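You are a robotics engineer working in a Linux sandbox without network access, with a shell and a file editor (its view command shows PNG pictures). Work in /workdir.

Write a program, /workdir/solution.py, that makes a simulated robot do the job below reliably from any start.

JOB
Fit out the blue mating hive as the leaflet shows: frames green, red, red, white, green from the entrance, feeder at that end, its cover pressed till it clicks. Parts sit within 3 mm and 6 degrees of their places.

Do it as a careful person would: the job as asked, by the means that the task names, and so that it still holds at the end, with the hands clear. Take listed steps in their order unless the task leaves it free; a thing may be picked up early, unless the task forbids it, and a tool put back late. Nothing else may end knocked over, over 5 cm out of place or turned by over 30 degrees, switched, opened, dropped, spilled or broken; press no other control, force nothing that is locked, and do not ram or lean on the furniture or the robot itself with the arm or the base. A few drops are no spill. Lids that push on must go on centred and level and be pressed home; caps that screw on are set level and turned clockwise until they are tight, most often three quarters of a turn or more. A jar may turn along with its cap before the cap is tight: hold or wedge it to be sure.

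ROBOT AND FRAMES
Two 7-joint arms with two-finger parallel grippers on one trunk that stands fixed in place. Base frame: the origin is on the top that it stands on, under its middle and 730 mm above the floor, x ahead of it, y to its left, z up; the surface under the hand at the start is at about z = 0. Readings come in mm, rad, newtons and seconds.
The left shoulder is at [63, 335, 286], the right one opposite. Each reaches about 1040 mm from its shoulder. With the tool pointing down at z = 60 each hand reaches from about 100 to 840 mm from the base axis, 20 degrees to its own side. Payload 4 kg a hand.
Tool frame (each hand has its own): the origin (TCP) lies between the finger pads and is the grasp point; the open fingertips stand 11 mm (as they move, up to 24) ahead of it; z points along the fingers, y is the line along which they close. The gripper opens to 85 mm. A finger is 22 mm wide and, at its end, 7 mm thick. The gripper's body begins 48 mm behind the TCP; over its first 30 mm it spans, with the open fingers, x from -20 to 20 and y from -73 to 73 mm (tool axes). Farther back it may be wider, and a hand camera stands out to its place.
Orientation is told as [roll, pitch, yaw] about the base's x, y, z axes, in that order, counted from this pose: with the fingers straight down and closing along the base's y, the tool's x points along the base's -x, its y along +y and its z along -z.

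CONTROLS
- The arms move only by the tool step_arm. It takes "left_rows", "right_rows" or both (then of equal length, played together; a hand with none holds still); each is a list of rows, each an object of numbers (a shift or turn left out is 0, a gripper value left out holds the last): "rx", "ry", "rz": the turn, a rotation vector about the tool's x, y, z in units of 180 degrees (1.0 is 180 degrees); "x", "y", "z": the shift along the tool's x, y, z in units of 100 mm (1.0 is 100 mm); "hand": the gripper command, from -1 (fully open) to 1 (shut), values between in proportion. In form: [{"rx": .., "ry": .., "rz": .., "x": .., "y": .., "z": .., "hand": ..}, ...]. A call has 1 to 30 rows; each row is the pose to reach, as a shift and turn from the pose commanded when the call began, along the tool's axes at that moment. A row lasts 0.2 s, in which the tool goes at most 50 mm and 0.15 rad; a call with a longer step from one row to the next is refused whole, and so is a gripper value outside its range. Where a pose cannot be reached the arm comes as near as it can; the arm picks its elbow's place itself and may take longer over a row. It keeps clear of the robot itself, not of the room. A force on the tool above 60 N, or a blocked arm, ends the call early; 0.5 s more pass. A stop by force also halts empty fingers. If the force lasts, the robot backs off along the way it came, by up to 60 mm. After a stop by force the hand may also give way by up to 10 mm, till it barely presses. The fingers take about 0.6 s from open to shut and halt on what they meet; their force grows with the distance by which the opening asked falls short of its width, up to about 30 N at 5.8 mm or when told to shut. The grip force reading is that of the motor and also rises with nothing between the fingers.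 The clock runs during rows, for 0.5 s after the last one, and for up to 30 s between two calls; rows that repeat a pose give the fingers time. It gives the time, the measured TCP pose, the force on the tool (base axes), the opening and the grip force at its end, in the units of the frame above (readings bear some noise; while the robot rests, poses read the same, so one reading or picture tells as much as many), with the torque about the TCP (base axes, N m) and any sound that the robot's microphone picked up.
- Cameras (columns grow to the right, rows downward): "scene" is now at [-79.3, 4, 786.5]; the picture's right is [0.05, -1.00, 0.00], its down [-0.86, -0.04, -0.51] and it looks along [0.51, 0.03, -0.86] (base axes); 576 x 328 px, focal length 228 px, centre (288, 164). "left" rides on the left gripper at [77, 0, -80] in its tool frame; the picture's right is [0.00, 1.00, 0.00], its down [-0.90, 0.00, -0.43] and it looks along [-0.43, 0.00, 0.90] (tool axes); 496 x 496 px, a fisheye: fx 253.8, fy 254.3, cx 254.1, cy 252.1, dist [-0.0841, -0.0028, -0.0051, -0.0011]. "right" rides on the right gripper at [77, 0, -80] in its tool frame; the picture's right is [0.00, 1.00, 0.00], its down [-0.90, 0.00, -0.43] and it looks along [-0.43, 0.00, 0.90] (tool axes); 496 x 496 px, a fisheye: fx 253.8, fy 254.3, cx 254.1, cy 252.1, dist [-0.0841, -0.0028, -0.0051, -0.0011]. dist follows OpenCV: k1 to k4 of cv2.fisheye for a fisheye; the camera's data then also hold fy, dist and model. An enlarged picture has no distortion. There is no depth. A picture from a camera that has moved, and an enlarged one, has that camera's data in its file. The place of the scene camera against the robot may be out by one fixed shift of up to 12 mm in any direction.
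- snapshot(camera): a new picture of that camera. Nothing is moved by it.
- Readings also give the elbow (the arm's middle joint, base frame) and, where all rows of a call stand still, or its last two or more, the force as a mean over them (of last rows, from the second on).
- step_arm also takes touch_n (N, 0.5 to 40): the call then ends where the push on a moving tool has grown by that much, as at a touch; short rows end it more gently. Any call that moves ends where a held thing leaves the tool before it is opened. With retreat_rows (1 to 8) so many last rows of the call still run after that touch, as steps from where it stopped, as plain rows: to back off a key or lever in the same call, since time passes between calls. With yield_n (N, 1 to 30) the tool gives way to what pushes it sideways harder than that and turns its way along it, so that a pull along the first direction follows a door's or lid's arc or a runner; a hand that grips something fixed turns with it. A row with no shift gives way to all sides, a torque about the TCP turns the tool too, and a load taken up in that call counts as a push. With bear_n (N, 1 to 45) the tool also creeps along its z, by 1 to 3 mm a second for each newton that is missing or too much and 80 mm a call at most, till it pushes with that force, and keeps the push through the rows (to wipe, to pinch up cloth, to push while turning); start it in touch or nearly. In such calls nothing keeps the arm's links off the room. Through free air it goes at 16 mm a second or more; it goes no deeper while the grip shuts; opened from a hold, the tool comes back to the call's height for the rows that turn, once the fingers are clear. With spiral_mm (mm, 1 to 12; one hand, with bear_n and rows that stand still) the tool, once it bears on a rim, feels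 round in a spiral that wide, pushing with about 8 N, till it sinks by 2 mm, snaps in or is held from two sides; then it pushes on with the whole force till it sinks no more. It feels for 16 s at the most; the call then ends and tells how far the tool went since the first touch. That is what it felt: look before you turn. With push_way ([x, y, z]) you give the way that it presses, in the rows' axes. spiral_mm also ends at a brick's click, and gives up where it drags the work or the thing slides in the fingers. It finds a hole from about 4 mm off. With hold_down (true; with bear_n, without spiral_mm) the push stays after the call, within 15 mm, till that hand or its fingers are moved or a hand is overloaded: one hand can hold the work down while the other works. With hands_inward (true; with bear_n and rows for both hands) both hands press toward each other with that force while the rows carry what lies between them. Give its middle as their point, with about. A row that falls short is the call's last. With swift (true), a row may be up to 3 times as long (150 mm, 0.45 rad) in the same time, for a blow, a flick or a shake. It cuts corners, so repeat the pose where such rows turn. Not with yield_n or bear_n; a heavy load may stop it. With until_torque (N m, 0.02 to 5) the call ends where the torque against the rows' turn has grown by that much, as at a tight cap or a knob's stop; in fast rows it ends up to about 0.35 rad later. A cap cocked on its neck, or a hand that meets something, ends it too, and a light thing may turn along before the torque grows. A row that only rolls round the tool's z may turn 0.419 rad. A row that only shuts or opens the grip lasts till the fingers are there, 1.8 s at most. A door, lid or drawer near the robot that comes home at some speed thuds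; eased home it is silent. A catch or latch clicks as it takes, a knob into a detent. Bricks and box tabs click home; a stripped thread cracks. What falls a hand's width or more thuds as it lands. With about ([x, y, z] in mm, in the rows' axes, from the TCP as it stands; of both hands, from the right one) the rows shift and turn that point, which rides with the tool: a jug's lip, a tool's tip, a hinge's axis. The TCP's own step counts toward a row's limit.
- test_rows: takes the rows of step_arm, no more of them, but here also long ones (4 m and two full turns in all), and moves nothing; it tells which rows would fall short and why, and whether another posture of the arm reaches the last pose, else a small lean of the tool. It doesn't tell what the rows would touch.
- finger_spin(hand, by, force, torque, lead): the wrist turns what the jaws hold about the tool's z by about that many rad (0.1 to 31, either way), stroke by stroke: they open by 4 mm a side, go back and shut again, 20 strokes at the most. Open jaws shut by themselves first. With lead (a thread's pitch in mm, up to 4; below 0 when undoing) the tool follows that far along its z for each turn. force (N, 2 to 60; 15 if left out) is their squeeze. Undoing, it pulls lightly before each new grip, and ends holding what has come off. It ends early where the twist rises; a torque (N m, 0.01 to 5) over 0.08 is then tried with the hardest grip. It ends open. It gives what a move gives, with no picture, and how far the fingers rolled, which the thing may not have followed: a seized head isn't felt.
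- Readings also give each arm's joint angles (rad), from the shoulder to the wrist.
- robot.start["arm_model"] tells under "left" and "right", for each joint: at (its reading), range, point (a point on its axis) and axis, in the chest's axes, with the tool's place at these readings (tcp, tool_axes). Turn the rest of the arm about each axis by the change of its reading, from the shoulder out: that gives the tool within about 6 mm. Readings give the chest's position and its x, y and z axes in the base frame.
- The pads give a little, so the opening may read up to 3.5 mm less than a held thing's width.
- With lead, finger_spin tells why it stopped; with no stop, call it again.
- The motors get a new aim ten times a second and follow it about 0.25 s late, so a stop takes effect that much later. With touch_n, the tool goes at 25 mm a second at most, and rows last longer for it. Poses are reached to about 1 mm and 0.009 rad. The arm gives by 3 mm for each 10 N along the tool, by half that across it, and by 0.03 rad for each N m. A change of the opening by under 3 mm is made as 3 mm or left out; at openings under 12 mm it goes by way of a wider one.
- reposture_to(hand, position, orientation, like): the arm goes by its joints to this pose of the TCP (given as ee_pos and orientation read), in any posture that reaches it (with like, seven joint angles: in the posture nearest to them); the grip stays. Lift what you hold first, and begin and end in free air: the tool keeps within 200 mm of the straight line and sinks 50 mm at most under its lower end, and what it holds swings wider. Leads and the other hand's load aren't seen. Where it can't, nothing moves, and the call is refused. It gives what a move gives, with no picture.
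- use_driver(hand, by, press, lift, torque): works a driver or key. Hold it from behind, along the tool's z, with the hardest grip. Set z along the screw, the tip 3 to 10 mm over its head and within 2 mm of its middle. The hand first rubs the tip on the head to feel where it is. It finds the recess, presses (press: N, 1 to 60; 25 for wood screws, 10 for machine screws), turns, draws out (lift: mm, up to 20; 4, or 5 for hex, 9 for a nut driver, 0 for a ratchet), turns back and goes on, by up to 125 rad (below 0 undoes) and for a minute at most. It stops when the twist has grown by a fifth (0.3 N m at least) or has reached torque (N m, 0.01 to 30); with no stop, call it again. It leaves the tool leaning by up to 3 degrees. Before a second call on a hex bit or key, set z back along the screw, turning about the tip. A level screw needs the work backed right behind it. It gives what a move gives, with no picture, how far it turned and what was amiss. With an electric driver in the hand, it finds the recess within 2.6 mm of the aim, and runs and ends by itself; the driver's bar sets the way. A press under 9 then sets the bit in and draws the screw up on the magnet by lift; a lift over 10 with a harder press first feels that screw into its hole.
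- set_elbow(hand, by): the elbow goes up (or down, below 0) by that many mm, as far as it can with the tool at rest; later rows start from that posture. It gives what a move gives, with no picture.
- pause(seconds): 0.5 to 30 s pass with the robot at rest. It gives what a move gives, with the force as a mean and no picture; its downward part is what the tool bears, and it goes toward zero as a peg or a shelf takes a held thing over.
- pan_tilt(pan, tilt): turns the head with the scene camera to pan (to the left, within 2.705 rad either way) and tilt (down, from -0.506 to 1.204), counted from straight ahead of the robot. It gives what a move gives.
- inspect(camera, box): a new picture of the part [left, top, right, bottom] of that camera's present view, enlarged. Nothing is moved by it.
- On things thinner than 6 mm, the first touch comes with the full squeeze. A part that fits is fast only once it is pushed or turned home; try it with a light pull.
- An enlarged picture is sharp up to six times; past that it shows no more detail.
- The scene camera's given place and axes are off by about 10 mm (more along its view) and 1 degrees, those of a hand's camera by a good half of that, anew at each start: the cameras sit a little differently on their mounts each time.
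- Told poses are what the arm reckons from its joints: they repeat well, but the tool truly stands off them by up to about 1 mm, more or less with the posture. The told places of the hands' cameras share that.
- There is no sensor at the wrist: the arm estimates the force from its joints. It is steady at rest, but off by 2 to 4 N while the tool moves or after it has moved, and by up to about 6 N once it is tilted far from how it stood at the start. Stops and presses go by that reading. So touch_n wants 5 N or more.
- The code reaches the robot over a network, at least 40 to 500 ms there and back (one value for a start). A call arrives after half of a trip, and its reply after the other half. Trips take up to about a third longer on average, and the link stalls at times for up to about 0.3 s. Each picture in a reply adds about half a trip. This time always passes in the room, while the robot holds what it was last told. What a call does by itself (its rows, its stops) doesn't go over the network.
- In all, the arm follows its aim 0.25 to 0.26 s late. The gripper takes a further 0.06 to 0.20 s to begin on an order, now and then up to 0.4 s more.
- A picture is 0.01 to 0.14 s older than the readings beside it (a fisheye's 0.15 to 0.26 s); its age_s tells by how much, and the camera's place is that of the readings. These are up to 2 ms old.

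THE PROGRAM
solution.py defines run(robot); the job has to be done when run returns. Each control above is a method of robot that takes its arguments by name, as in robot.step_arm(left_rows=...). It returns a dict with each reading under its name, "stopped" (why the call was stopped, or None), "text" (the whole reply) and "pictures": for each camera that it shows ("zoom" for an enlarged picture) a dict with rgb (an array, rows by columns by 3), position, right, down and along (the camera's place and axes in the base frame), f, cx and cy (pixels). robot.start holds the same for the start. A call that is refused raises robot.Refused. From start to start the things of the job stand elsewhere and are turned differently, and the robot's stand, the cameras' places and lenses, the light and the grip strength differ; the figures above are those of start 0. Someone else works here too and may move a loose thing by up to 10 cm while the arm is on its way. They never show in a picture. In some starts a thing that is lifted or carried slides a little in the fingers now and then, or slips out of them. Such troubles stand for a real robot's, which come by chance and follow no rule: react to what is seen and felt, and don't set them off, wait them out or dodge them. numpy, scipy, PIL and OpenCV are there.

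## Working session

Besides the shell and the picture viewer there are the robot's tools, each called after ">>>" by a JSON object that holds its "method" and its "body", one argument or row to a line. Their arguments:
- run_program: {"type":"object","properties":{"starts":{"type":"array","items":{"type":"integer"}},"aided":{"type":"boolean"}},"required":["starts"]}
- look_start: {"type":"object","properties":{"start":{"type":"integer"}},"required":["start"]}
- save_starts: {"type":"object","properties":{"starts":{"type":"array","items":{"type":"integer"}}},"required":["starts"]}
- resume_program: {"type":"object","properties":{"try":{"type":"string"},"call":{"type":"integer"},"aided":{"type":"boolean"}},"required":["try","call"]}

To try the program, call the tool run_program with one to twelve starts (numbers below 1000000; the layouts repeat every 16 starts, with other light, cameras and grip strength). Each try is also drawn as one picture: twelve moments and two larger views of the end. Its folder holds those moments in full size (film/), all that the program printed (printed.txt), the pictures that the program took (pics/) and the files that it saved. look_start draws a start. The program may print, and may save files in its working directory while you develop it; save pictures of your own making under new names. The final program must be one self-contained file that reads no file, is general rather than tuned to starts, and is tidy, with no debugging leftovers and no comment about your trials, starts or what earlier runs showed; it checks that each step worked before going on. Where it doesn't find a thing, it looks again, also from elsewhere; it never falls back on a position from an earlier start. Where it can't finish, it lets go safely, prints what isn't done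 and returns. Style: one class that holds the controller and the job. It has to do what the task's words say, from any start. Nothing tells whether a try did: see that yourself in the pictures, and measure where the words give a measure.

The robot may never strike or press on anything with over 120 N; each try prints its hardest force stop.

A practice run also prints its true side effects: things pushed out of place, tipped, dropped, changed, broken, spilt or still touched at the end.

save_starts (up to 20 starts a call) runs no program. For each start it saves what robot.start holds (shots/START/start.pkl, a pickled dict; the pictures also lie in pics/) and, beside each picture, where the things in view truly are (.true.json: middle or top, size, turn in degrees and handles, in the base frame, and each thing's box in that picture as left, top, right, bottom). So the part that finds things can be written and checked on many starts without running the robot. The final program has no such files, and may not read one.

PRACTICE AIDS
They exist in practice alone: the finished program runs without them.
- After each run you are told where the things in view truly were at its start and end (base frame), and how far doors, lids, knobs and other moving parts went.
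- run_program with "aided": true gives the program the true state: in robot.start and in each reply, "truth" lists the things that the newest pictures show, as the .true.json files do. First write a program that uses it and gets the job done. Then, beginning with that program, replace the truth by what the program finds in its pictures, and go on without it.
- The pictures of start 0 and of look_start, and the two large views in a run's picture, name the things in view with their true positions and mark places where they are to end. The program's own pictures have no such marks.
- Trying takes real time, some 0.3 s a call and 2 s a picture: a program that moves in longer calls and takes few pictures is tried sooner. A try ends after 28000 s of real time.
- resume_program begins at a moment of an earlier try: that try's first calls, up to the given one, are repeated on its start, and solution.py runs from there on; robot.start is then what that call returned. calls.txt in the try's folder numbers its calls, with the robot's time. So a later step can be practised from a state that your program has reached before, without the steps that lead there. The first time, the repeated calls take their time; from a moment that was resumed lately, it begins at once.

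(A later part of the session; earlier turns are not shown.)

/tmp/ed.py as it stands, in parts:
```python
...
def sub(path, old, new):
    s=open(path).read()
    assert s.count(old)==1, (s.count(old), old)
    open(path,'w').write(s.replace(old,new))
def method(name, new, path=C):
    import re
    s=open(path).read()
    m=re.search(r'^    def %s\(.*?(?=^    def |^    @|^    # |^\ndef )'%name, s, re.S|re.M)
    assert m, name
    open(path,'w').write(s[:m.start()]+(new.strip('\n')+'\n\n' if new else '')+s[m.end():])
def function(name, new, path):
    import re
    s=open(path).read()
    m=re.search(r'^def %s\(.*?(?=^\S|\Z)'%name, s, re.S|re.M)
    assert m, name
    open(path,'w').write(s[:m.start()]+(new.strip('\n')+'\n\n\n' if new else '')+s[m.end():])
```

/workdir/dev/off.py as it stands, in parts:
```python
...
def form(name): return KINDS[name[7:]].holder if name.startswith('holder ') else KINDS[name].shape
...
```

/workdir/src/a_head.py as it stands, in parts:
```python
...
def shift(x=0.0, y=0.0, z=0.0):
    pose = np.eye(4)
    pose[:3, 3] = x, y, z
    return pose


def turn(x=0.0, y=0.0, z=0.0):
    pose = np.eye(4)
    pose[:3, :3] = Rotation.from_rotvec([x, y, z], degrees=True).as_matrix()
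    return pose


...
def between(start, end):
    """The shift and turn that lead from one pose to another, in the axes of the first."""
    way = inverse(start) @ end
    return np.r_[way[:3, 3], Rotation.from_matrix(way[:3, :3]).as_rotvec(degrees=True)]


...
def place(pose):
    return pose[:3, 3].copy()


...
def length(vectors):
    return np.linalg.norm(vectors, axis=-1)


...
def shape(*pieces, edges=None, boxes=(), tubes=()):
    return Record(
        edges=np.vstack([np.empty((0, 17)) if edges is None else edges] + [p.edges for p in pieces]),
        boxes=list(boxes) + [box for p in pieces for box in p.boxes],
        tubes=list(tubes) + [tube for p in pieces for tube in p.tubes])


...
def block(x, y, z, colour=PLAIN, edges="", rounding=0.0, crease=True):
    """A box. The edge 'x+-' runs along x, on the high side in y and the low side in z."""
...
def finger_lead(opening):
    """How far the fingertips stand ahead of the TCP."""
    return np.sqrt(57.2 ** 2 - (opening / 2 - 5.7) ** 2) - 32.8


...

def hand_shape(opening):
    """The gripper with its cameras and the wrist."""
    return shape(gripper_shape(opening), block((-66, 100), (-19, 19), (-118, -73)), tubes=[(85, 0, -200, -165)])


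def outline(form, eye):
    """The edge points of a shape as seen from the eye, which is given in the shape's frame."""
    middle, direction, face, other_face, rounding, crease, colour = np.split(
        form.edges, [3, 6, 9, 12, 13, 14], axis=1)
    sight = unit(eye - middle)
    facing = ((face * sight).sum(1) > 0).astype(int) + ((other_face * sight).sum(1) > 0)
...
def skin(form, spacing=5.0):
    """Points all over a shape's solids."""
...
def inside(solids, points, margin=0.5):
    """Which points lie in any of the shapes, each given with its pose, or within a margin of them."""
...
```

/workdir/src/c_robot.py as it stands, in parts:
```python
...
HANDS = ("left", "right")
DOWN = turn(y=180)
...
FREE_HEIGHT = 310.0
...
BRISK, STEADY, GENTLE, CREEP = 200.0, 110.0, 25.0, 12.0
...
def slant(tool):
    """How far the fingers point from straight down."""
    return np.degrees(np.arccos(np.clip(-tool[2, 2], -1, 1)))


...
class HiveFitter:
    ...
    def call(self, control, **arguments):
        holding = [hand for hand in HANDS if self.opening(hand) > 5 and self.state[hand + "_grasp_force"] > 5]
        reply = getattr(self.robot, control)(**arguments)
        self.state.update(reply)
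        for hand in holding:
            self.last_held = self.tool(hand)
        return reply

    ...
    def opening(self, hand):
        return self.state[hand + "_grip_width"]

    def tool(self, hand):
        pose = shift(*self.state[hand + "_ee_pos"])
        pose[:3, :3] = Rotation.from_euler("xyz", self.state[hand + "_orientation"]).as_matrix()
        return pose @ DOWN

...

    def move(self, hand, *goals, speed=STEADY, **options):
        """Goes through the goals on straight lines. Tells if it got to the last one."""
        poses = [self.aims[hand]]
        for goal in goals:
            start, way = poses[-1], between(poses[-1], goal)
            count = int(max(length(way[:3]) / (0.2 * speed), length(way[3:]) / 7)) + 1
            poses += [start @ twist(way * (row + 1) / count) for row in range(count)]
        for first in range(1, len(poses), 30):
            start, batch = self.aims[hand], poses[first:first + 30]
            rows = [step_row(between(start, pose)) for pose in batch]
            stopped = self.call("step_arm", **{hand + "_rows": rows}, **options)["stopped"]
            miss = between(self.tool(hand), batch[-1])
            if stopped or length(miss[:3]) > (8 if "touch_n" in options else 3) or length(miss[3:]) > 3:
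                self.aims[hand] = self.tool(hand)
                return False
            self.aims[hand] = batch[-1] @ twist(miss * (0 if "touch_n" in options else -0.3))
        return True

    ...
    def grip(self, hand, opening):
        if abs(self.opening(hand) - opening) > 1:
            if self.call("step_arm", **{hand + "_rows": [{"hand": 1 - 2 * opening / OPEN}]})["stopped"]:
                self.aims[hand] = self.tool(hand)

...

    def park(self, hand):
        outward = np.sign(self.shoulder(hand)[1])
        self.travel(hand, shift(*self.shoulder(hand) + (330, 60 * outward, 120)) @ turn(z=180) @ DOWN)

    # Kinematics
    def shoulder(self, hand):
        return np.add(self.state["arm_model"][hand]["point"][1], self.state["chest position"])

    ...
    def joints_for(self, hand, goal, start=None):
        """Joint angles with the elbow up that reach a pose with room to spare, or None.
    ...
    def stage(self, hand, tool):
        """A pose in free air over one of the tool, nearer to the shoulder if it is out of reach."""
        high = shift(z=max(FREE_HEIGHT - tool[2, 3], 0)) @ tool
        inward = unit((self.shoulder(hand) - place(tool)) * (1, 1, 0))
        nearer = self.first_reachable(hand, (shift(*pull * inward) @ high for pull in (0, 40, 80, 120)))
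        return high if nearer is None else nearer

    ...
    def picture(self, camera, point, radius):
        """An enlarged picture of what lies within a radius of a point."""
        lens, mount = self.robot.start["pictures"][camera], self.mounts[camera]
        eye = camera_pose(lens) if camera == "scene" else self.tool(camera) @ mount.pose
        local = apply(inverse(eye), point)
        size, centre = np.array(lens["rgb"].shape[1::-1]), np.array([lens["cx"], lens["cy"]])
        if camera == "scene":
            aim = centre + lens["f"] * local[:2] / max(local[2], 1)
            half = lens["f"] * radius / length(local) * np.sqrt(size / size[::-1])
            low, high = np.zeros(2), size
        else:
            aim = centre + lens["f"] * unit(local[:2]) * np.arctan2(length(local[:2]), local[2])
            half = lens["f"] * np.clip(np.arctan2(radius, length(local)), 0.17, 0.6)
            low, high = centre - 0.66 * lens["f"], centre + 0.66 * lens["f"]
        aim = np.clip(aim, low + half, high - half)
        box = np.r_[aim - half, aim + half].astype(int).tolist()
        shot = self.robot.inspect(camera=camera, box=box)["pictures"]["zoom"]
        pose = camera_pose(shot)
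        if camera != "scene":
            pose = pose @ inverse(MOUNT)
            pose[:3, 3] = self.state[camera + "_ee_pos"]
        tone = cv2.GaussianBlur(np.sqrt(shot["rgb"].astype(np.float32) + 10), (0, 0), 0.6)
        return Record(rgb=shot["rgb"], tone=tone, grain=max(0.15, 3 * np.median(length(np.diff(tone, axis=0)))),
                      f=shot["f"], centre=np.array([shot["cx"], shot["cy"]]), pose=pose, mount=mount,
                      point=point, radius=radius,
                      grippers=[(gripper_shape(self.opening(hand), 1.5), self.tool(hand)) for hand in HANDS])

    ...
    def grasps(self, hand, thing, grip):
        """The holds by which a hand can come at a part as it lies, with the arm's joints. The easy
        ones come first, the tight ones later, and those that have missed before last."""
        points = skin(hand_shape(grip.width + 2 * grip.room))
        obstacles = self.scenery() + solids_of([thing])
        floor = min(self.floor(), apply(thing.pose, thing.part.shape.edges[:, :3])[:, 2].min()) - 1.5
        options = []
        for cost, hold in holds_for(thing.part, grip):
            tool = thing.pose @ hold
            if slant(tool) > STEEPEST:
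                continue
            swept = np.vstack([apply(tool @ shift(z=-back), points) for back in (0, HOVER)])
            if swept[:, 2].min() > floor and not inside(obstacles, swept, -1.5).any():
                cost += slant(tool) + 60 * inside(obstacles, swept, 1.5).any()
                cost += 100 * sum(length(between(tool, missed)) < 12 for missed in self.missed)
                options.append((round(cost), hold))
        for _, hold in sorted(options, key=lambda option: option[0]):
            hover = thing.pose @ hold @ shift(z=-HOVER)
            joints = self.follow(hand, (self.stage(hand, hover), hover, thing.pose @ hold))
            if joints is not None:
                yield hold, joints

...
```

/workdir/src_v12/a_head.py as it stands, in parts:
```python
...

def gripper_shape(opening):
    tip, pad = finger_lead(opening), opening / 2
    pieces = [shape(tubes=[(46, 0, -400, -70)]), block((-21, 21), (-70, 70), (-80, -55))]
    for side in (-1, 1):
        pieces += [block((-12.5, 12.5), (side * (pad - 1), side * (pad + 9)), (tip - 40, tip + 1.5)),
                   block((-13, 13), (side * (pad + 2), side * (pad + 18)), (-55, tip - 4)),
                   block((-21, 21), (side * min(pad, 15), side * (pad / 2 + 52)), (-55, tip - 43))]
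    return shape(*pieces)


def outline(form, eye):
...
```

```bash
cd /workdir; cat src/z_dev.py; cat dev/x_drop.py; cat dev/off.py; cat dev/t.py; cat build.sh; cat /tmp/ed.py; ls; ls runs 2>/dev/null | tail -20
```

```text
import pickle as _pickle, time as _time, functools as _ft
np.set_printoptions(precision=2, suppress=True, linewidth=200)
_D = Record(n=0, me=None, log=[], drops={}, step=0)
import builtins as _b
_L = open("log.txt", "w")
def print(*a):
    _b.print(*a, file=_L, flush=True)
    if str(a[0]).startswith(("Stopped", "The hive")): _b.print(*a)
_B = shift(456, -39, 0) @ turn(z=-45)
def _t(): return "%6.1f" % _D.me.state["time_s"]
def _ab(T): return between(_B, T)
def _rel(a, b):
    w = inverse(a) @ b
    return np.r_[w[:3, 3], np.degrees([-w[1, 2], w[0, 2]]), bearing(w[:, 0])]
def _wrap(name, after):
    f = getattr(HiveFitter, name)
    @_ft.wraps(f)
    def g(self, *a, **k):
        _D.me = self
        t = _time.process_time()
        try: r = f(self, *a, **k)
        except self.robot.Refused as e:
            if name == "call": print(_t(), "NOTE refused", a, k.get("hand"), np.array(k.get("position", 0)), str(e)[:300])
            raise
        _D.cpu = _time.process_time() - t
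        after(self, r, *a, **k)
        return r
    setattr(HiveFitter, name, g)
def _call(self, r, control, **k):
    _D.n += 1
    heard = [l for l in r["text"].splitlines() if l.startswith("heard")]
    if r.get("stopped") or heard or "spiral_mm" in k or "bear_n" in k:
        print(_t(), "   #%d" % _D.n, control, {a: b for a, b in k.items() if a in ("bear_n", "spiral_mm")}, (r.get("stopped") or "").replace("the force on the tool changed by as much as was asked", "TOUCH").split("; the commanded")[0][:150], heard)
_wrap("call", _call)
def _pic(self, r, camera, point, radius):
    _D.n += 1
    r.index = _D.n; r.camera = camera
    _pickle.dump({k: v for k, v in vars(r).items() if k not in ("tone", "mount", "grippers")} | dict(mount=r.mount.pose, hands=[(self.state[h + "_grip_width"], self.tool(h)) for h in HANDS]), open("p%03d.pkl" % _D.n, "wb"))
_wrap("picture", _pic)
def _desc(t): return dict(name=t.part.name, pose=t.pose.copy(), pivot=t.pivot.copy(), freedom=t.freedom, child=t.parent is not None, sunk=t.sunk, world=world(t), support=t.support, evidence=t.evidence)
_NAMES = {id(k.shape): k.name for k in [HIVE] + [s[0] for s in STEPS]} | {id(s[0].holder): "holder " + s[0].name for s in STEPS}
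_fit = fit
def fit(pictures, groups, screens=(), roam=10.0, mounts=()):
    before = [[_desc(t) for t in g] for g in groups]
    _fit(pictures, groups, screens, roam, mounts)
    _D.log.append(dict(n=_D.n, pics=[p.index for p in pictures], before=before, after=[[_desc(t) for t in g] for g in groups], screens=[(_NAMES[id(f)], T.copy()) for f, T in screens], roam=roam))
def _world(s): return dict(hive=s.hive and _desc(s.hive), fitted=[_desc(t) for t in s.fitted], stock=[_desc(t) for t in s.stock], holders=[(_NAMES[id(f)], T) for f, T in s.holders], mounts={k: m.pose for k, m in s.mounts.items()})
def _found(s, r, k, e, f):
    print(_t(), "FOUND", k.name, "#%d" % _D.n, [p.index for p in r[1]], "fallen" * f, "sup %.2f ev %d" % (r[0].support, r[0].evidence), _ab(r[0].pose), "cpu %.0f" % _D.cpu)
    _pickle.dump(_world(s) | dict(thing=_desc(r[0]), pics=[p.index for p in r[1]]), open("w%03d.pkl" % _D.n, "wb"))
_wrap("find", _found)
_sightings = HiveFitter.sightings
def _sight(s, kind, expected=None, fallen=False):
    for ps, ts in _sightings(s, kind, expected, fallen):
        print(_t(), " sighting", kind.name, ps[0].camera, [p.index for p in ps], "at", _ab(shift(*ps[0].point))[:2], [(round(t.support, 2), int(t.evidence)) for t in ts[:3]], _ab(ts[0].pose))
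        yield ps, ts
HiveFitter.sightings = _sight
_wrap("views", lambda s, r, h, p, radius, wishes, *a: print(_t(), "  views", h, _ab(shift(*p))[:3], [q.index for q in r], "MISSING" * (len(r) < len(wishes))))
_wrap("survey", lambda s, r: print(_t(), "survey", [p.index for p in s.overviews]))
_wrap("align", lambda s, r, ps, *a: print(_t(), " align", ps[0].camera, "%.2f" % r.support, _ab(r.pose), between(MOUNT if ps[0].camera != "scene" else np.eye(4), ps[0].mount.pose), "cpu %.0f" % _D.cpu))
_wrap("calibrate", lambda s, r: print(_t(), "calibrated", _ab(s.hive.pose), [between(MOUNT, s.mounts[h].pose) for h in HANDS]))
_wrap("take_stock", lambda s, r: print(_t(), "stock", [(t.part.name, round(t.support, 2), *_ab(t.pose)[:3].round(0).tolist()) for t in s.stock], "cpu %.0f" % _D.cpu))
def _plan(s, r, t, g):
    T = t.pose @ r.hold
    print(_t(), "plan", r.hand, "RELAY" * (r.relay is not None), "pinch", [g is r.grip for g in t.part.pinches].index(True), "tool yaw", round(bearing(-T[:, 0])), "slant", round(slant(T), 1), "up", _ab(r.up)[:3], "over", _ab(r.over), "cpu %.0f" % _D.cpu)
_wrap("plan", _plan)
_wrap("take", lambda s, r, t, p, *a: print(_t(), "take #%d" % _D.n, r, "%.2f" % t.support, _ab(t.pose), s.opening(p.hand), s.state[p.hand + "_grasp_force"]))
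_wrap("hand_over", lambda s, r, t, p: print(_t(), "HAND OVER #%d" % _D.n, r))
_wrap("feel", lambda s, r, h, g, *a: r > 3 and print(_t(), "  feel left %.1f" % r, s.state[h + "_wrist_force"]))
_wrap("refind_hive", lambda s, r, p: print(_t(), "REFIND hive", _ab(s.hive.pose)))
def _watch(s, r, h, t, f):
    slide = between(s.tool(h) @ t.grip @ t.pivot, t.pose @ t.pivot) if hasattr(t, "grip") else ""
    print(_t(), "  watch #%d" % _D.n, r, "sup %.2f %.2f" % (s.hive.support, t.support), "hive", _ab(s.hive.pose)[[0, 1, 2, 5]], "rel", _rel(s.hive.pose, world(t)), "slide", slide)
_wrap("watch", _watch)
_wrap("insert", lambda s, r, h, t, *a: print(_t(), "insert #%d" % _D.n, r, _rel(s.hive.pose, s.tool(h) @ t.grip)))
_wrap("confirm", lambda s, r, h, t, *a: print(_t(), "CONFIRM #%d" % _D.n, t.part.name, r))
_wrap("put_back", lambda s, r, *a: print(_t(), "PUT BACK"))
def _move(s, r, h, *g, **k):
    if not r and "touch_n" not in k: print(_t(), "   MOVE SHORT", h, between(s.tool(h), g[-1]), s.state[h + "_joint angles"], s.state[h + "_wrist_force"])
_wrap("move", _move)
def _travel(s, r, h, g):
    e = between(s.tool(h), g)
    if length(e[:3]) > 21 or length(e[3:]) > 6 or abs(s.state[h + "_joint angles"][2]) > .6: print(_t(), "   TRAVEL", h, e, s.state[h + "_joint angles"])
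_wrap("travel", _travel)
#EXTRA
def run(robot):
    t = _time.process_time()
    try:
        HiveFitter(robot).work()
    except Exception:
        import traceback; print(traceback.format_exc()); raise
    finally:
        _pickle.dump(_D.log, open("fits.pkl", "wb"))
        print("cpu", _time.process_time() - t, "calls", _D.n)

# practice harness: lets each part fall once, somewhere on its way
_SALT = 1
_ONLY = [0, 1, 6, 7, 8, 9, 10, 11]
_DROP = [0, 1, 6, 7, 8, 9, 10, 11]
_move0, _bring0, _fit_part0 = HiveFitter.move, HiveFitter.bring, HiveFitter.fit_part
_D.left = None
def _move1(s, h, *goals, **k):
    if _D.left is not None and len(goals) == 1:
        d = length(place(goals[0]) - place(s.aims[h]))
        if d > _D.left:
            share, _D.left = _D.left / d, None
            _move0(s, h, blend(s.aims[h], goals[0], share), **k)
            print(_t(), "DROP at", _ab(s.tool(h) @ _D.thing.grip)[:3])
            keep = s.last_held
            s.grip(h, s.opening(h) + 10); s.call("pause", seconds=1); s.grip(h, 0)
            s.last_held = keep
            return False
        _D.left -= d
    return _move0(s, h, *goals, **k)
def _bring1(s, thing, plan, *a):
    if _D.armed:
        _D.armed = False; _D.thing = thing
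        total = length(place(plan.up) - place(thing.pose)), length(place(plan.over) - place(plan.up))
        _D.left = _D.rng.uniform(45, total[0] + (0.25 if _D.rng.random() < .7 else 0.9) * total[1])
    return _bring0(s, thing, plan, *a)
def _fit_part1(s, kind, taker, seat):
    i = _D.step; _D.step += 1
    if i == 0: _D.rng = np.random.default_rng([_SALT] + [int(abs(v)) for v in s.robot.start["left_ee_pos"]])
    if i not in _ONLY: return
    _D.armed = i in _DROP
    try: _fit_part0(s, kind, taker, seat)
    except RuntimeError as e:
        print(_t(), "NOTE FAILED", e)
        if kind in (CROWN, FEEDER): raise
HiveFitter.move, HiveFitter.bring, HiveFitter.fit_part = _move1, _bring1, _fit_part1
import pickle,glob,sys,time
exec(open('/workdir/src/a_head.py').read()+open('/workdir/src/b_sight.py').read()+open('/workdir/src/c_robot.py').read())
from PIL import Image, ImageDraw
np.set_printoptions(precision=2,suppress=True,linewidth=170)
def toned(rgb): return cv2.GaussianBlur(np.sqrt(rgb.astype(np.float32)+10),(0,0),0.6)
def Wp(a,b,z,yaw=0): return shift(456,-39,0)@turn(z=-45)@shift(a,b,z)@turn(z=yaw)
def abz(T): return between(Wp(0,0,0),T)
def draw(pic,things,screens=(),k=1):
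    im=Image.fromarray(pic.rgb).resize((int(pic.rgb.shape[1]*k),int(pic.rgb.shape[0]*k)),Image.BICUBIC); D=ImageDraw.Draw(im); cam=pic.pose@pic.mount.pose
    solids=pic.grippers+solids_of(things)+list(screens)
    for t in things:
        P,u,n,d,c,pl=visible_edges(pic,cam,t,solids)
        if not len(P): continue
        o=edge_offsets(pic,u,n,c,0,3)
        for a,b in zip(u*k,o):
            D.ellipse([a[0]-1.3,a[1]-1.3,a[0]+.7,a[1]+.7],fill=(0,255,0) if abs(b)<1.3 else (0,255,255) if abs(b)<3.1 else (255,0,255))
    return im
def sheet(ims,cols,out='/tmp/m.png',size=None):
    if size: ims=[i.resize((size,int(size*i.size[1]/i.size[0])),Image.LANCZOS) for i in ims]
    w=max(i.size[0] for i in ims); h=max(i.size[1] for i in ims); S=Image.new('RGB',(w*cols,h*((len(ims)+cols-1)//cols)))
    for i,im in enumerate(ims): S.paste(im,((i%cols)*w,(i//cols)*h))
    S.save(out)
KINDS={k.name:k for k in (HIVE,GATE,GREEN_FRAME,RED_FRAME,WHITE_FRAME,CROWN,CAGE,FEEDER,GUARD,COVER,ROOF)}
def form(name): return KINDS[name[7:]].holder if name.startswith('holder ') else KINDS[name].shape
def load(run,n,mounts=None):
    d=pickle.load(open(f'/workdir/runs/{run}/p{n:03d}.pkl','rb'))
    r=Record(**d); r.tone=toned(r.rgb); r.grippers=[(gripper_shape(w,1.5),T) for w,T in d['hands']]
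    r.mount=mounts[d['camera']] if mounts else Record(pose=d['mount'],pivot=np.eye(4),freedom=MOUNT_ERROR)
    return r
def fits(run): return pickle.load(open(f'/workdir/runs/{run}/fits.pkl','rb'))
def mk(d,hive=None):
    t=body(KINDS[d['name']],d['pose'].copy(),d['freedom'],sunk=d['sunk']); t.pivot=d['pivot']; t.child=d['child']; t.support=d['support']
    if t.child: t.parent=hive
    return t
def revive(rec,which='before'):
    groups=[[mk(d) for d in g] for g in rec[which]]
    screens=[(form(n),T) if isinstance(n,str) else None for n,T in rec['screens']] if rec['screens'] and not isinstance(rec['screens'][0],dict) else [(form(d['name']),d['world']) for d in rec['screens']]
    al=[t for g in groups for t in g]
    hive=next((t for t in al if t.part is HIVE),None)
    for t in al:
        if t.child: t.parent=hive
    return groups,screens,hive
def show(run,rec,k=1,which='after'):
    g,s,h=revive(rec,which)
    return [draw(load(run,n),[t for x in g for t in x],s,k) for n in rec['pics']]
def fitter(run=None,n=None):
    s=HiveFitter(Record(start=pickle.load(open('/workdir/shots/0/start.pkl','rb'))))
    if run:
        w=pickle.load(open(f'/workdir/runs/{run}/w{n:03d}.pkl','rb'))
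        s.hive=mk(w['hive']); s.fitted=[mk(d,s.hive) for d in w['fitted']]; s.stock=[mk(d) for d in w['stock']]
        s.holders=[(form(a),T) for a,T in w['holders']]
        for k,p in w['mounts'].items(): s.mounts[k].pose=p
        s.thing=mk(w['thing']); s.pics=[load(run,i) for i in w['pics']]
    return s
NOMINAL=[Wp(395.25,104.4,12),Wp(240,-65,19),Wp(240,-100,19),Wp(240,40,19),Wp(240,5,19),Wp(240,-30,19),Wp(-164.75,-50.1,12),Wp(395.25,19.8,15),Wp(395,-90.3,16),Wp(-109.7,115,12),Wp(-204.6,115.1,12),Wp(-365,-40.2,12)]
def scene(step,s=None):
    s=s or fitter(); s.hive=body(HIVE,Wp(30.1,-40.15,12,0),STANDING); s.fitted=[]
    for k,t,seat in STEPS[:step]:
        tk=next(x for x in s.assembly() if x.part is t)
        s.fitted.append(body(k,inverse(s.hive.pose)@world(tk)@seat,SEATED,s.hive))
    s.stock=[body(k,T,UPRIGHT,sunk=k.sunk) for (k,_,_),T in list(zip(STEPS,NOMINAL))[step+1:]]
    s.holders=[(k.holder,T) for (k,_,_),T in zip(STEPS,NOMINAL)]
    k,t,seat=STEPS[step]
    return s,k,world(next(x for x in s.assembly() if x.part is t))@seat
def tell(r,t):
    T=t.pose@r.hold
    return (r.hand,"RELAY"*(r.relay is not None),'pinch',[g is r.grip for g in t.part.pinches].index(True),'yaw',round(bearing(-T[:,0])),'slant',round(slant(T),1),'up',abz(r.up)[:3],'over',abz(r.over))
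def ws(run): return sorted(int(p[-7:-4]) for p in glob.glob(f'/workdir/runs/{run}/w[0-9]*.pkl'))
exec(open('/workdir/dev/off.py').read())
run='016_start26'
s=fitter(run,ws(run)[1]); ps=[load(run,n) for n in (56,58,60)]
print([(x.part.name,abz(x.pose)[:3]) for x in s.stock]); print([abz(T)[:3] for f,T in s.holders])
t0=time.time(); P=attitudes(ps,GATE,ps[0].point,s.scenery(),(0,12)); print(time.time()-t0)
th=[body(GATE,p,TUMBLED) for p in P]
for i,t in enumerate(th):
    a=abz(t.pose@shift(0,2,45))[:3]; up=t.pose[2,:3].copy()
    for roam in (8,3): fit(ps,[[t]],s.scenery(),roam=roam)
    if t.support>.6: print(i,a,up,'%.2f'%t.support,t.evidence,abz(t.pose@shift(0,2,45))[:3],t.pose[2,:3])
ims=[Image.fromarray((255*likeness(p.rgb,GATE.mark.colour)).astype(np.uint8)).convert('RGB') for p in ps]
ims+=[draw(p,[th[0]],s.scenery()) for p in ps]
sheet(ims,3)
#!/bin/sh
cd /workdir
if [ "$1" = clean ]; then cat src/a_head.py src/b_sight.py src/c_robot.py > solution.py; else cat src/a_head.py src/b_sight.py src/c_robot.py src/z_dev.py $1 > solution.py; fi
python3 -c "import ast;ast.parse(open('/workdir/solution.py').read())" && wc -l solution.py
A,B,C,D='/workdir/src/a_head.py','/workdir/src/b_sight.py','/workdir/src/c_robot.py','/workdir/src/z_dev.py'
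def sub(path, old, new):
    s=open(path).read()
    assert s.count(old)==1, (s.count(old), old)
    open(path,'w').write(s.replace(old,new))
def method(name, new, path=C):
    import re
    s=open(path).read()
    m=re.search(r'^    def %s\(.*?(?=^    def |^    @|^    # |^\ndef )'%name, s, re.S|re.M)
    assert m, name
    open(path,'w').write(s[:m.start()]+(new.strip('\n')+'\n\n' if new else '')+s[m.end():])
def function(name, new, path):
    import re
    s=open(path).read()
    m=re.search(r'^def %s\(.*?(?=^\S|\Z)'%name, s, re.S|re.M)
    assert m, name
    open(path,'w').write(s[:m.start()]+(new.strip('\n')+'\n\n\n' if new else '')+s[m.end():])
build.sh
dev
pics
runs
shots
solution.py
src
src_v12
start0
tools_show.py
012_start25
012_start26
012_start27
012_start28
012_start29
012_start30
012_start31
012_start32
012_start33
012_start34
012_start35
013_start0
014_start24
014_start32
015_start24
015_start32
016_start24
016_start25
016_start26
016_start27
```

```bash
cd /workdir; python3 dev/t.py; cat dev/p1.py; cat dev/log.sh dev/anom.py; nproc
```

```text
[('green frame', array([239.42, -67.57,  18.42])), ('red frame', array([ 238.37, -102.75,   18.51])), ('red frame', array([240.03,  37.18,  18.52])), ('white frame', array([239.54,   2.22,  18.54])), ('green frame', array([239.08, -32.67,  18.51])), ('crown board', array([-165.95,  -47.84,   11.54])), ('queen cage', array([396.35,  15.88,  14.36])), ('feeder cover', array([-203.48,  118.24,   11.44])), ('roof', array([-366.18,  -35.38,   11.49]))]
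[array([239.42, -67.57,  18.42]), array([ 238.37, -102.75,   18.51]), array([240.03,  37.18,  18.52]), array([239.54,   2.22,  18.54]), array([239.08, -32.67,  18.51]), array([-165.95,  -47.84,   11.54]), array([396.35,  15.88,  14.36]), array([-203.48,  118.24,   11.44]), array([-366.18,  -35.38,   11.49]), array([395.85, 105.31,   9.64])]
2.245109796524048
13 [318.98  74.44  29.59] [-0.89 -0.4  -0.22] 0.93 221.0 [333.64  74.1   12.73] [-0.05 -1.   -0.02]
29 [347.05  68.29  12.45] [ 0.86 -0.39  0.32] 0.68 115.0 [336.2   76.82   4.51] [ 0.58 -0.81  0.1 ]
41 [324.15  73.42  21.13] [ 0.8 -0.6 -0. ] 0.60 64.0 [330.88  69.43  23.18] [ 0.67 -0.74  0.03]
43 [333.28  80.88  33.13] [ 0.8 -0.6  0. ] 0.69 109.0 [334.73  77.31  23.2 ] [ 0.49 -0.87  0.02]
44 [348.44  72.37  33.13] [ 0.8 -0.6  0. ] 0.61 74.0 [336.52  76.53  29.62] [ 0.59 -0.8  -0.05]
50 [342.06  65.98  13.95] [-0.  1.  0.] 0.66 128.0 [335.68  71.91  16.83] [-0.01  1.   -0.06]
62 [330.36  64.41  29.08] [ 0.   -0.95  0.32] 0.84 181.0 [334.82  73.02  15.25] [-0.02 -1.    0.02]
66 [320.89  68.23  21.13] [-0.8 -0.6 -0. ] 0.62 74.0 [329.82  69.84  25.18] [-0.7  -0.71  0.05]
exec(open('/workdir/dev/off.py').read())
for i in range(12):
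    s,k,goal=scene(i); t=body(k,NOMINAL[i],UPRIGHT,sunk=k.sunk); t0=time.time()
    try: print(k.name,*tell(s.plan(t,goal),t),'%.1fs'%(time.time()-t0))
    except RuntimeError as e: print(e,'%.1fs'%(time.time()-t0))
#!/bin/sh
# usage: log.sh RUN [from] [to]
sed 's/np.float64//g; s/array//g; s/  */ /g; s/\[ /[/g; s/ \]/]/g' /workdir/runs/$1/log.txt | awk -v a=${2:-0} -v b=${3:-99999} '($1+0>=a && $1+0<=b) || $1+0==0' | cut -c1-200
import sys,re,glob,os
def nums(s): return [float(x) for x in re.findall(r'-?\d+\.?\d*(?:e-?\d+)?',s)]
for R in sys.argv[1:]:
  for d in sorted(glob.glob(f'/workdir/runs/{R}*')):
    print('==',os.path.basename(d))
    f=d+'/log.txt' if os.path.exists(d+'/log.txt') else d+'/printed.txt'
    part='';views=0
    for l in open(f):
        l=re.sub(r' +',' ',l.replace('np.float64','').replace('array','')).replace('[ ','[').replace(' ]',']').strip()
        show=False
        if ' views ' in l: views+=1; show='MISSING' in l
        elif 'FOUND' in l:
            part=l.split('FOUND ')[1].split(' #')[0]
            show=views>2 or nums(l.split('sup')[1])[0]<.75 or 'fallen' in l; l+=' after %d looks'%views; views=0
        elif 'watch' in l:
            sl=nums(l.split('slide')[1]); su=nums(l.split('sup')[1])[:2]
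            show='False' in l or min(su)<.62 or (sl and (max(map(abs,sl[:3]))>2.5 or max(map(abs,sl[3:]))>2.5))
        elif 'calibrated' in l: views=0
        elif ' align ' in l: show=nums(l.split('align')[1])[0]<.78
        elif any(k in l for k in ('False','left the tool','thud','PUT','REFIND','spiral','Stopped','Error','Traceback','TRAVEL','fitted out','NOTE','force','RELAY','HAND OVER','DROP')) : show=True
        elif 'MOVE SHORT' in l: show=max(map(abs,nums(l.split('[')[1])[:3]))>5
        elif 'survey' in l: show=nums(l)[0]>60
        elif l.startswith('cpu'): show=True
        if show: print(part[:6].ljust(6),l[:190])
2
```

View /workdir/start0/pics/000_scene.png

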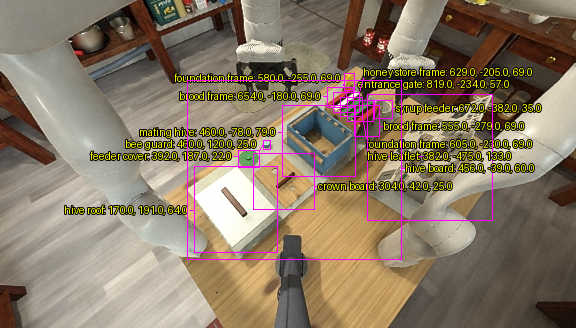

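View /tmp/m.png

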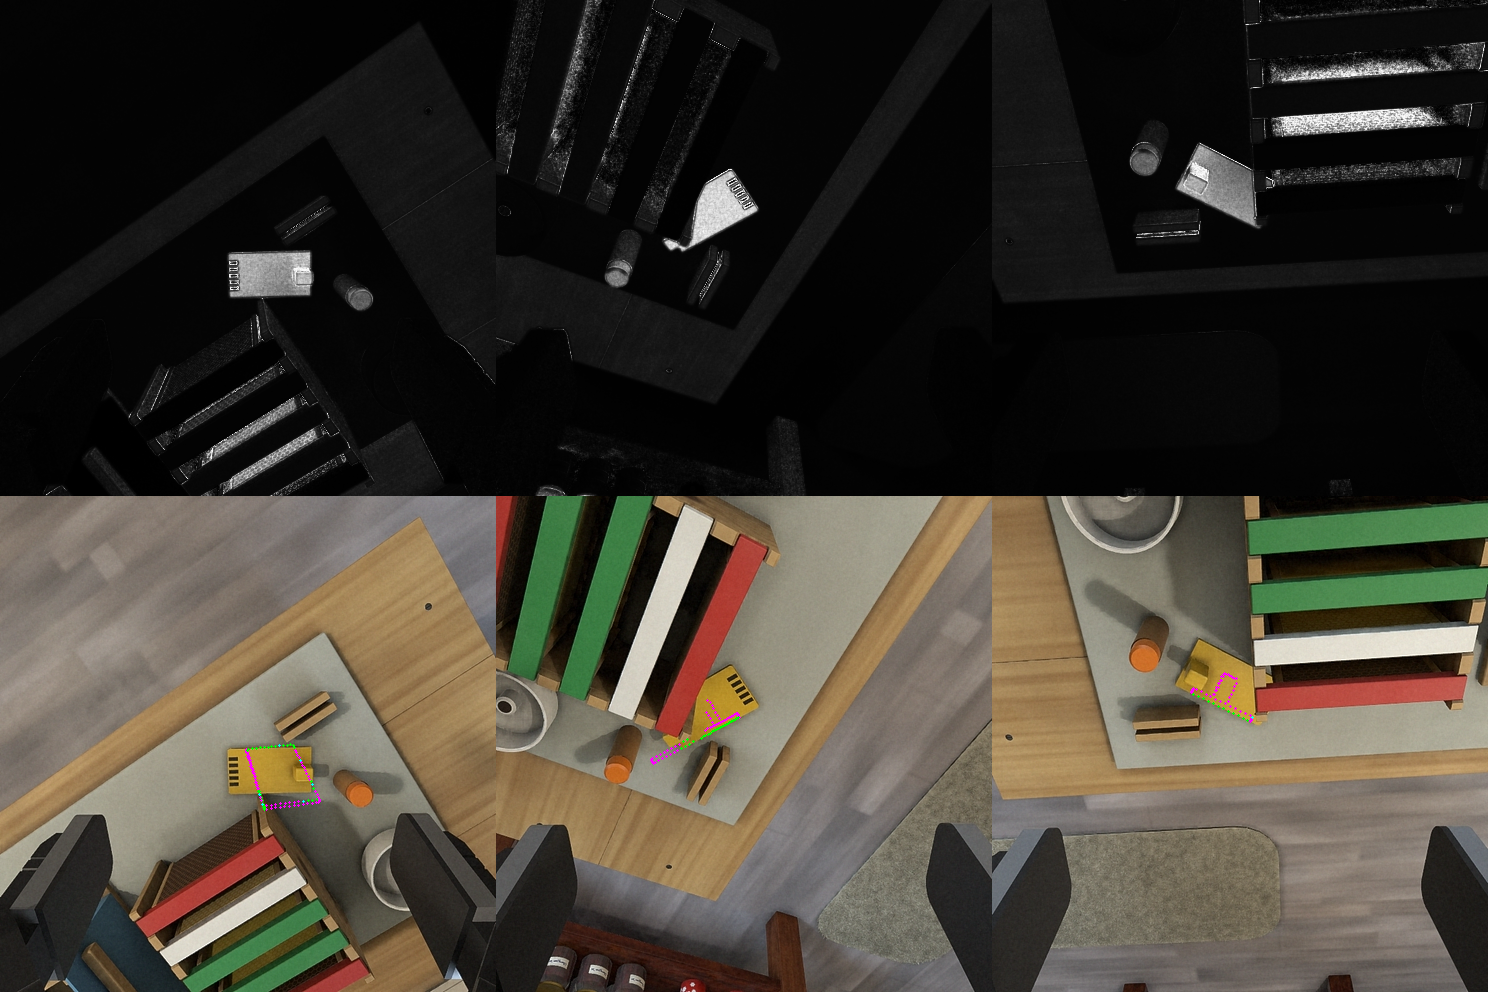

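```bash
cd /workdir; grep -h -i "refus\|NOTE\|TRAVEL" runs/016_*/log.txt runs/015_*/log.txt runs/016_*/printed.txt | sed 's/np.float64//g; s/  */ /g' | cut -c1-260 | head -30; grep -h -i "refus" runs/01[2-6]_*/calls.txt | cut -c1-300 | head
```

```text
 859.5 NOTE FAILED the queen cage lies where no hand can take it
 331.8 NOTE FAILED the entrance gate lies where no hand can take it
 651.8 NOTE refused ('reposture_to',) left [251.14 -70.29 332.97] it found no way there; nothing moved
 651.8 TRAVEL left [-140.12 465.62 74.59 -38.99 -3.06 -165.72] [-0.077, 0.054, 0.134, 1.487, -0.01, 1.6, 0.215]
 663.6 NOTE refused ('reposture_to',) left [251.63 -70.1 333.06] it found no way there; nothing moved
 663.6 TRAVEL left [ -5.93 -47.86 2.55 -6.76 0.07 -13.31] [1.157, 0.021, -0.147, 1.864, 0.424, 0.986, 2.084]
 669.2 NOTE refused ('reposture_to',) left [251.72 -69.89 332.96] it found no way there; nothing moved
 669.2 TRAVEL left [ -5.84 -47.67 2.5 -6.72 0.07 -13.23] [1.157, 0.021, -0.147, 1.864, 0.424, 0.986, 2.084]
 674.9 NOTE refused ('reposture_to',) left [251.57 -69.99 332.93] it found no way there; nothing moved
 674.9 TRAVEL left [ -5.78 -47.79 2.62 -6.71 0.07 -13.2 ] [1.157, 0.021, -0.147, 1.864, 0.424, 0.986, 2.084]
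 680.6 NOTE refused ('reposture_to',) left [251.81 -70.08 332.88] it found no way there; nothing moved
 680.6 TRAVEL left [ -6.03 -47.77 2.69 -6.73 0.07 -13.24] [1.157, 0.021, -0.147, 1.864, 0.426, 0.986, 2.084]
 685.9 NOTE refused ('reposture_to',) right [315.7 27.5 310. ] it found no way there; nothing moved
 685.9 TRAVEL right [-176.92 27.37 0.55 -0.17 0.01 -174.71] [1.054, 0.461, 0.801, 1.368, -0.33, 1.447, -1.056]
 776.1 NOTE FAILED the crown board lies where no hand can take it
 549.1 NOTE FAILED the entrance gate lies where no hand can take it
 279.1 NOTE refused ('reposture_to',) right [430. -66.97 321.44] it found no way there; nothing moved
 279.1 TRAVEL right [146.82 350.78 -82.24 -14.27 29.96 137.82] [0.073, 0.908, 0.065, 0.522, -0.356, 1.384, -2.391]
 279.1 NOTE refused ('reposture_to',) left [ 658.76 -333.38 231.57] it found no way there; nothing moved
 279.1 TRAVEL left [270.53 726.43 172.48 111.02 -46.29 92.38] [-0.152, 0.056, 0.045, 1.485, -0.002, 1.6, 0.202]
 301.8 NOTE refused ('reposture_to',) left [ 659.55 -333.45 231.18] it found no way there; nothing moved
 301.8 TRAVEL left [ 337.12 158.65 -271.29 59.04 -26.63 52.61] [1.025, 1.091, 1.108, 0.555, -0.017, 2.049, 0.604]
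 308.1 NOTE refused ('reposture_to',) left [ 659.59 -333.28 230.99] it found no way there; nothing moved
 308.1 TRAVEL left [ 327.24 119.82 -270.42 54.22 -25.66 51.2 ] [1.035, 1.136, 1.107, 0.494, 0.014, 2.054, 0.63]
 509.4 NOTE FAILED the green frame lies where no hand can take it
 924.6 NOTE FAILED the crown board would not go into its place
 696.2 TRAVEL right [136.55 -41.05 15.76 8.69 -3.09 -29.9 ] [0.508, 0.555, -0.37, 1.063, 0.113, 1.396, 1.075]
 696.2 TRAVEL left [-18. -1.1 9.6 4.93 7.94 1.56] [0.211, 0.051, 0.115, 1.915, -0.667, 1.012, -1.571]
```

```bash
cd /workdir; cat > /tmp/e1.py <<'EOF'
exec(open('/tmp/ed.py').read())
# grown shapes
function('gripper_shape','''
def gripper_shape(opening):
    tip, pad = finger_lead(opening), opening / 2
    pieces = [block((-21, 21), (-70, 70), (-80, -55))]
    for side in (-1, 1):
        pieces += [block((-11, 11), (side * pad, side * (pad + 7.5)), (tip - 38, tip)),
                   block((-11.5, 11.5), (side * (pad + 3), side * (pad + 15)), (-55, tip - 13)),
                   block((-17, 17), (side * min(pad, 15), side * (pad / 2 + 51)), (-55, tip - 44))]
    return shape(*pieces, tubes=[(46, 0, -300, -72)])
''',A)
function('hand_shape','''
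def hand_shape(opening):
    """The gripper with its camera and the wrist."""
    camera = block((-66, 100), (-19, 19), (-118, -78))
    return shape(gripper_shape(opening), camera, tubes=[(85, 0, -200, -165)])


def grown(form, margin):
    return shape(boxes=[(low - margin, high + margin) for low, high in form.boxes], tubes=form.tubes)
''',A)
sub(C,'grippers=[(gripper_shape(self.opening(hand), 1.5), self.tool(hand)) for hand in HANDS])','grippers=[(grown(gripper_shape(self.opening(hand)), 1.5), self.tool(hand)) for hand in HANDS])')
sub('/workdir/dev/off.py','gripper_shape(w,1.5)','grown(gripper_shape(w),1.5)')
sub(C,'''        points = skin(hand_shape(grip.width + 2 * grip.room))
''','''        points = skin(grown(hand_shape(grip.width + 2 * grip.room), -2), 4.5)
''')
sub(C,'''[:, 2].min()) - 1.5
''','''[:, 2].min()) + 0.5
''')
sub(C,'''not inside(obstacles, swept, -1.5).any():
                cost += slant(tool) + 60 * inside(obstacles, swept, 1.5).any()''','''not inside(obstacles, swept).any():
                cost += slant(tool) + 60 * inside(obstacles, swept, 3.5).any()''')

# travel with a detour
method('travel','''
    def swing(self, hand, goal):
        """Moves an arm by its joints to a pose, in its natural posture. Tells if it is there."""
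        joints = self.joints_for(hand, goal)
        try:
            reply = self.call("reposture_to", hand=hand, position=place(goal).tolist(),
                              orientation=Rotation.from_matrix((goal @ DOWN)[:3, :3]).as_euler("xyz").tolist(),
                              **({} if joints is None else {"like": joints.tolist()}))
        except self.robot.Refused:
            return False
        self.aims[hand] = self.tool(hand) if reply["stopped"] else goal
        return not reply["stopped"]

    def travel(self, hand, goal):
        """Takes a hand through free air to a pose, if need be by way of its berth. Tells if it is there."""
        way = between(self.aims[hand], goal)
        if length(way[:3]) < 20 and length(way[3:]) < 5:
            return True
        if self.aims[hand][2, 3] < FREE_HEIGHT - 45:
            self.move(hand, self.stage(hand, self.aims[hand]), speed=BRISK)
        routes = [goal], [self.berth(hand), goal]
        return any(all(not self.has_dropped(hand) and self.swing(hand, pose) for pose in route) for route in routes)

    def berth(self, hand):
        """A pose at the robot's side, out of the way."""
        outward = np.sign(self.shoulder(hand)[1])
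        return shift(*self.shoulder(hand) + (330, 60 * outward, 120)) @ turn(z=180) @ DOWN
''')
method('park','''
    def park(self, hand):
        self.travel(hand, self.berth(hand))
''')
sub(C,'''    def move(self, hand, *goals, speed=STEADY, **options):
        """Goes through the goals on straight lines. Tells if it got to the last one."""
        poses = [self.aims[hand]]
''','''    def has_dropped(self, hand):
        """Whether the fingers are shut on nothing. Such a hand stays where it is till they are opened."""
        return self.opening(hand) < 2

    def move(self, hand, *goals, speed=STEADY, **options):
        """Goes through the goals on straight lines. Tells if it got to the last one."""
        if self.has_dropped(hand):
            return False
        poses = [self.aims[hand]]
''')
EOF
python3 /tmp/e1.py; python3 dev/p1.py; grep -h -B1 -A3 "left the tool" runs/01[2-6]_*/log.txt | sed 's/np.float64//g; s/  */ /g' | cut -c1-220 | head -30; grep -h "take #" runs/01[2-6]_*/log.txt | grep False | sed 's/  */ /g' | head
```

```text
entrance gate right  pinch 0 yaw -135 slant 16.0 up [350.58  98.96  79.  ] over [30.1  67.95 79.    0.    0.    0.  ] 0.6s
green frame right  pinch 0 yaw -45 slant 0.0 up [240. -65. 162.] over [ 30.1   29.85 162.     0.     0.     0.  ] 0.5s
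red frame right  pinch 0 yaw -45 slant 0.0 up [ 240. -100.  162.] over [ 30.1   -5.15 162.     0.     0.     0.  ] 0.5s
red frame right  pinch 0 yaw -45 slant 0.0 up [240.  40. 162.] over [ 30.1  -40.15 162.     0.     0.     0.  ] 0.5s
white frame right  pinch 0 yaw -45 slant 0.0 up [240.   5. 162.] over [ 30.1  -75.15 162.     0.     0.     0.  ] 0.6s
green frame right  pinch 0 yaw -45 slant 0.0 up [240. -30. 162.] over [  30.1  -110.15  162.      0.      0.      0.  ] 0.5s
crown board left  pinch 0 yaw 135 slant 0.0 up [-164.75  -50.1   162.  ] over [ 30.1  -40.15 162.     0.     0.     0.  ] 0.2s
queen cage right  pinch 0 yaw -135 slant 0.0 up [352.24   6.56 162.  ] over [ 30.1  -92.65 162.     0.     0.     0.  ] 1.6s
feeder right  pinch 0 yaw -135 slant 0.0 up [395.  -90.3 182. ] over [ 30.1    6.85 182.     0.     0.     0.  ] 1.5s
bee guard left  pinch 0 yaw -135 slant 0.0 up [-109.7  115.   192. ] over [ 30.1    6.85 192.     0.     0.     0.  ] 1.4s
feeder cover left  pinch 0 yaw -135 slant 0.0 up [-204.6  115.1  195. ] over [ 30.1    6.85 195.     0.     0.     0.  ] 0.4s
roof right  pinch 0 yaw -135 slant 0.0 up [-365.   -40.2  212. ] over [ 30.1  -40.15 212.     0.     0.     0.  ] 0.4s
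 172.9 lower 24.0 left -1.3 [0.1, -1.4, 1.2]
 177.2 #71 step_arm {} stopped in row 6 (right hand): the held thing left the tool ['heard: thud']
 177.2 MOVE SHORT right [-0.25 0.51 0.91 0.03 0.01 0.08] [0.089, 1.07, -0.124, 0.271, -0.056, 1.58, 0.639] [-1.2, 0.7, 0.5]
 177.2 pick #71 False 0.91 [394.79 105.11 10.32 -0.01 -0. -0.23] 0.0 31.9
 177.2 NOTE dropped entrance gate [350.4 99.52 170.62] width 0.0
--
 534.3 lower 24.0 left -0.4 [-2.9, 1.5, 0.2]
 536.9 #325 step_arm {} stopped in row 4 (right hand): the held thing left the tool []
 536.9 MOVE SHORT right [-0.02 0.34 0.48 0. -0.11 0.13] [-0.168, 0.923, -0.175, 1.115, 0.154, 1.115, 0.913] [-1.1, 2.8, -2.8]
 538.7 pick #326 False 0.98 [395.46 -89.3 16.38 0. 0. 7.67] 0.0 30.0
 538.7 NOTE dropped feeder [395.81 -88.6 185.98] width 0.0
--
 550.2 pick #356 True 0.88 [-109.64 115.85 12.43 -0. 0.01 4.72] 28.1 34.7
 552.3 #358 step_arm {} stopped in row 4 (left hand): the held thing left the tool ['heard: thud']
 552.3 MOVE SHORT left [-65.74 72.65 -0.03 -0.25 -0.27 0. ] [0.744, 0.518, 0.223, 1.429, -0.119, 1.208, -1.372] [1.3, 2.0, -3.1]
 552.3 insert #358 False [-77.99 108.42 188.4 0.18 0.25 4.65]
 552.3 NOTE dropped bee guard [-48.32 68.78 200.23] width 0.0
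--
 412.6 lower 24.0 left -0.0 [-0.9, 0.9, 1.3]
 416.9 #276 step_arm {} stopped in row 6 (left hand): the held thing left the tool ['heard: thud']
 416.9 MOVE SHORT left [ 0.24 -0.13 -0.06 -0.11 -0.24 -0.36] [0.703, 0.297, -0.251, 1.883, 0.091, 0.969, -0.209] [0.9, 1.0, -0.1]
 416.9 pick #276 False 0.98 [-165.64 -49.25 11.4 0.03 0.02 0.39] 0.0 22.7
 416.9 NOTE dropped crown board [-166.56 -49.12 168.96] width 0.0
--
 262.0 take #81 True 0.92 [ 240.23 -65.63 18.87 0.01 -0.02 -179.65] 18.0 33.0
 263.6 #82 step_arm {} stopped in row 4 (right hand): the held thing left the tool []
 263.6 MOVE SHORT right [ 0.15 0.2 -0.18 -0.13 -0.22 -0.13] [0.154, 0.618, 0.021, 1.426, -0.012, 1.094, -0.913] [0.3, -0.3, -0.6]
 268.6 insert #84 False [ 0.77 70.35 149.94 0.08 -0.2 -179.96]
 295.9 views right [240.46 -65.22 70. ] [87, 89, 91] 
--
 729.9 take #406 False 0.09 [-110.57 115.37 13.05 0. 0.01 -0.14] 42.4 0.1
1634.0 take #560 False 0.24 [-365.36 -40.25 11.02 0.16 0.17 176.39] 33.5 0.0
 300.8 take #83 False 0.57 [ 352.79 172.85 306.18 -1.08 -138.48 114.55] 28.4 0.1
 307.1 take #89 False 0.69 [ 352.76 173.61 308.35 -0.24 -140.74 111.86] 28.4 0.1
 313.1 take #95 False 0.57 [ 352.25 173.64 306.05 1.35 -138.62 114.25] 28.4 0.1
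 650.7 take #208 False 0.96 [-120.02 -43.94 13.01 0.02 0.05 -0.56] 25.9 0.0
 740.4 take #230 False 0.95 [-120.04 -44.05 12.94 -0.01 0.02 -0.55] 25.9 0.0
 832.8 take #252 False 0.95 [-120.09 -44.06 12.89 0.01 0.01 -0.54] 25.6 0.0
 924.6 take #274 False 0.95 [-120.04 -44.02 12.86 0. 0.01 -0.54] 25.6 0.1
```

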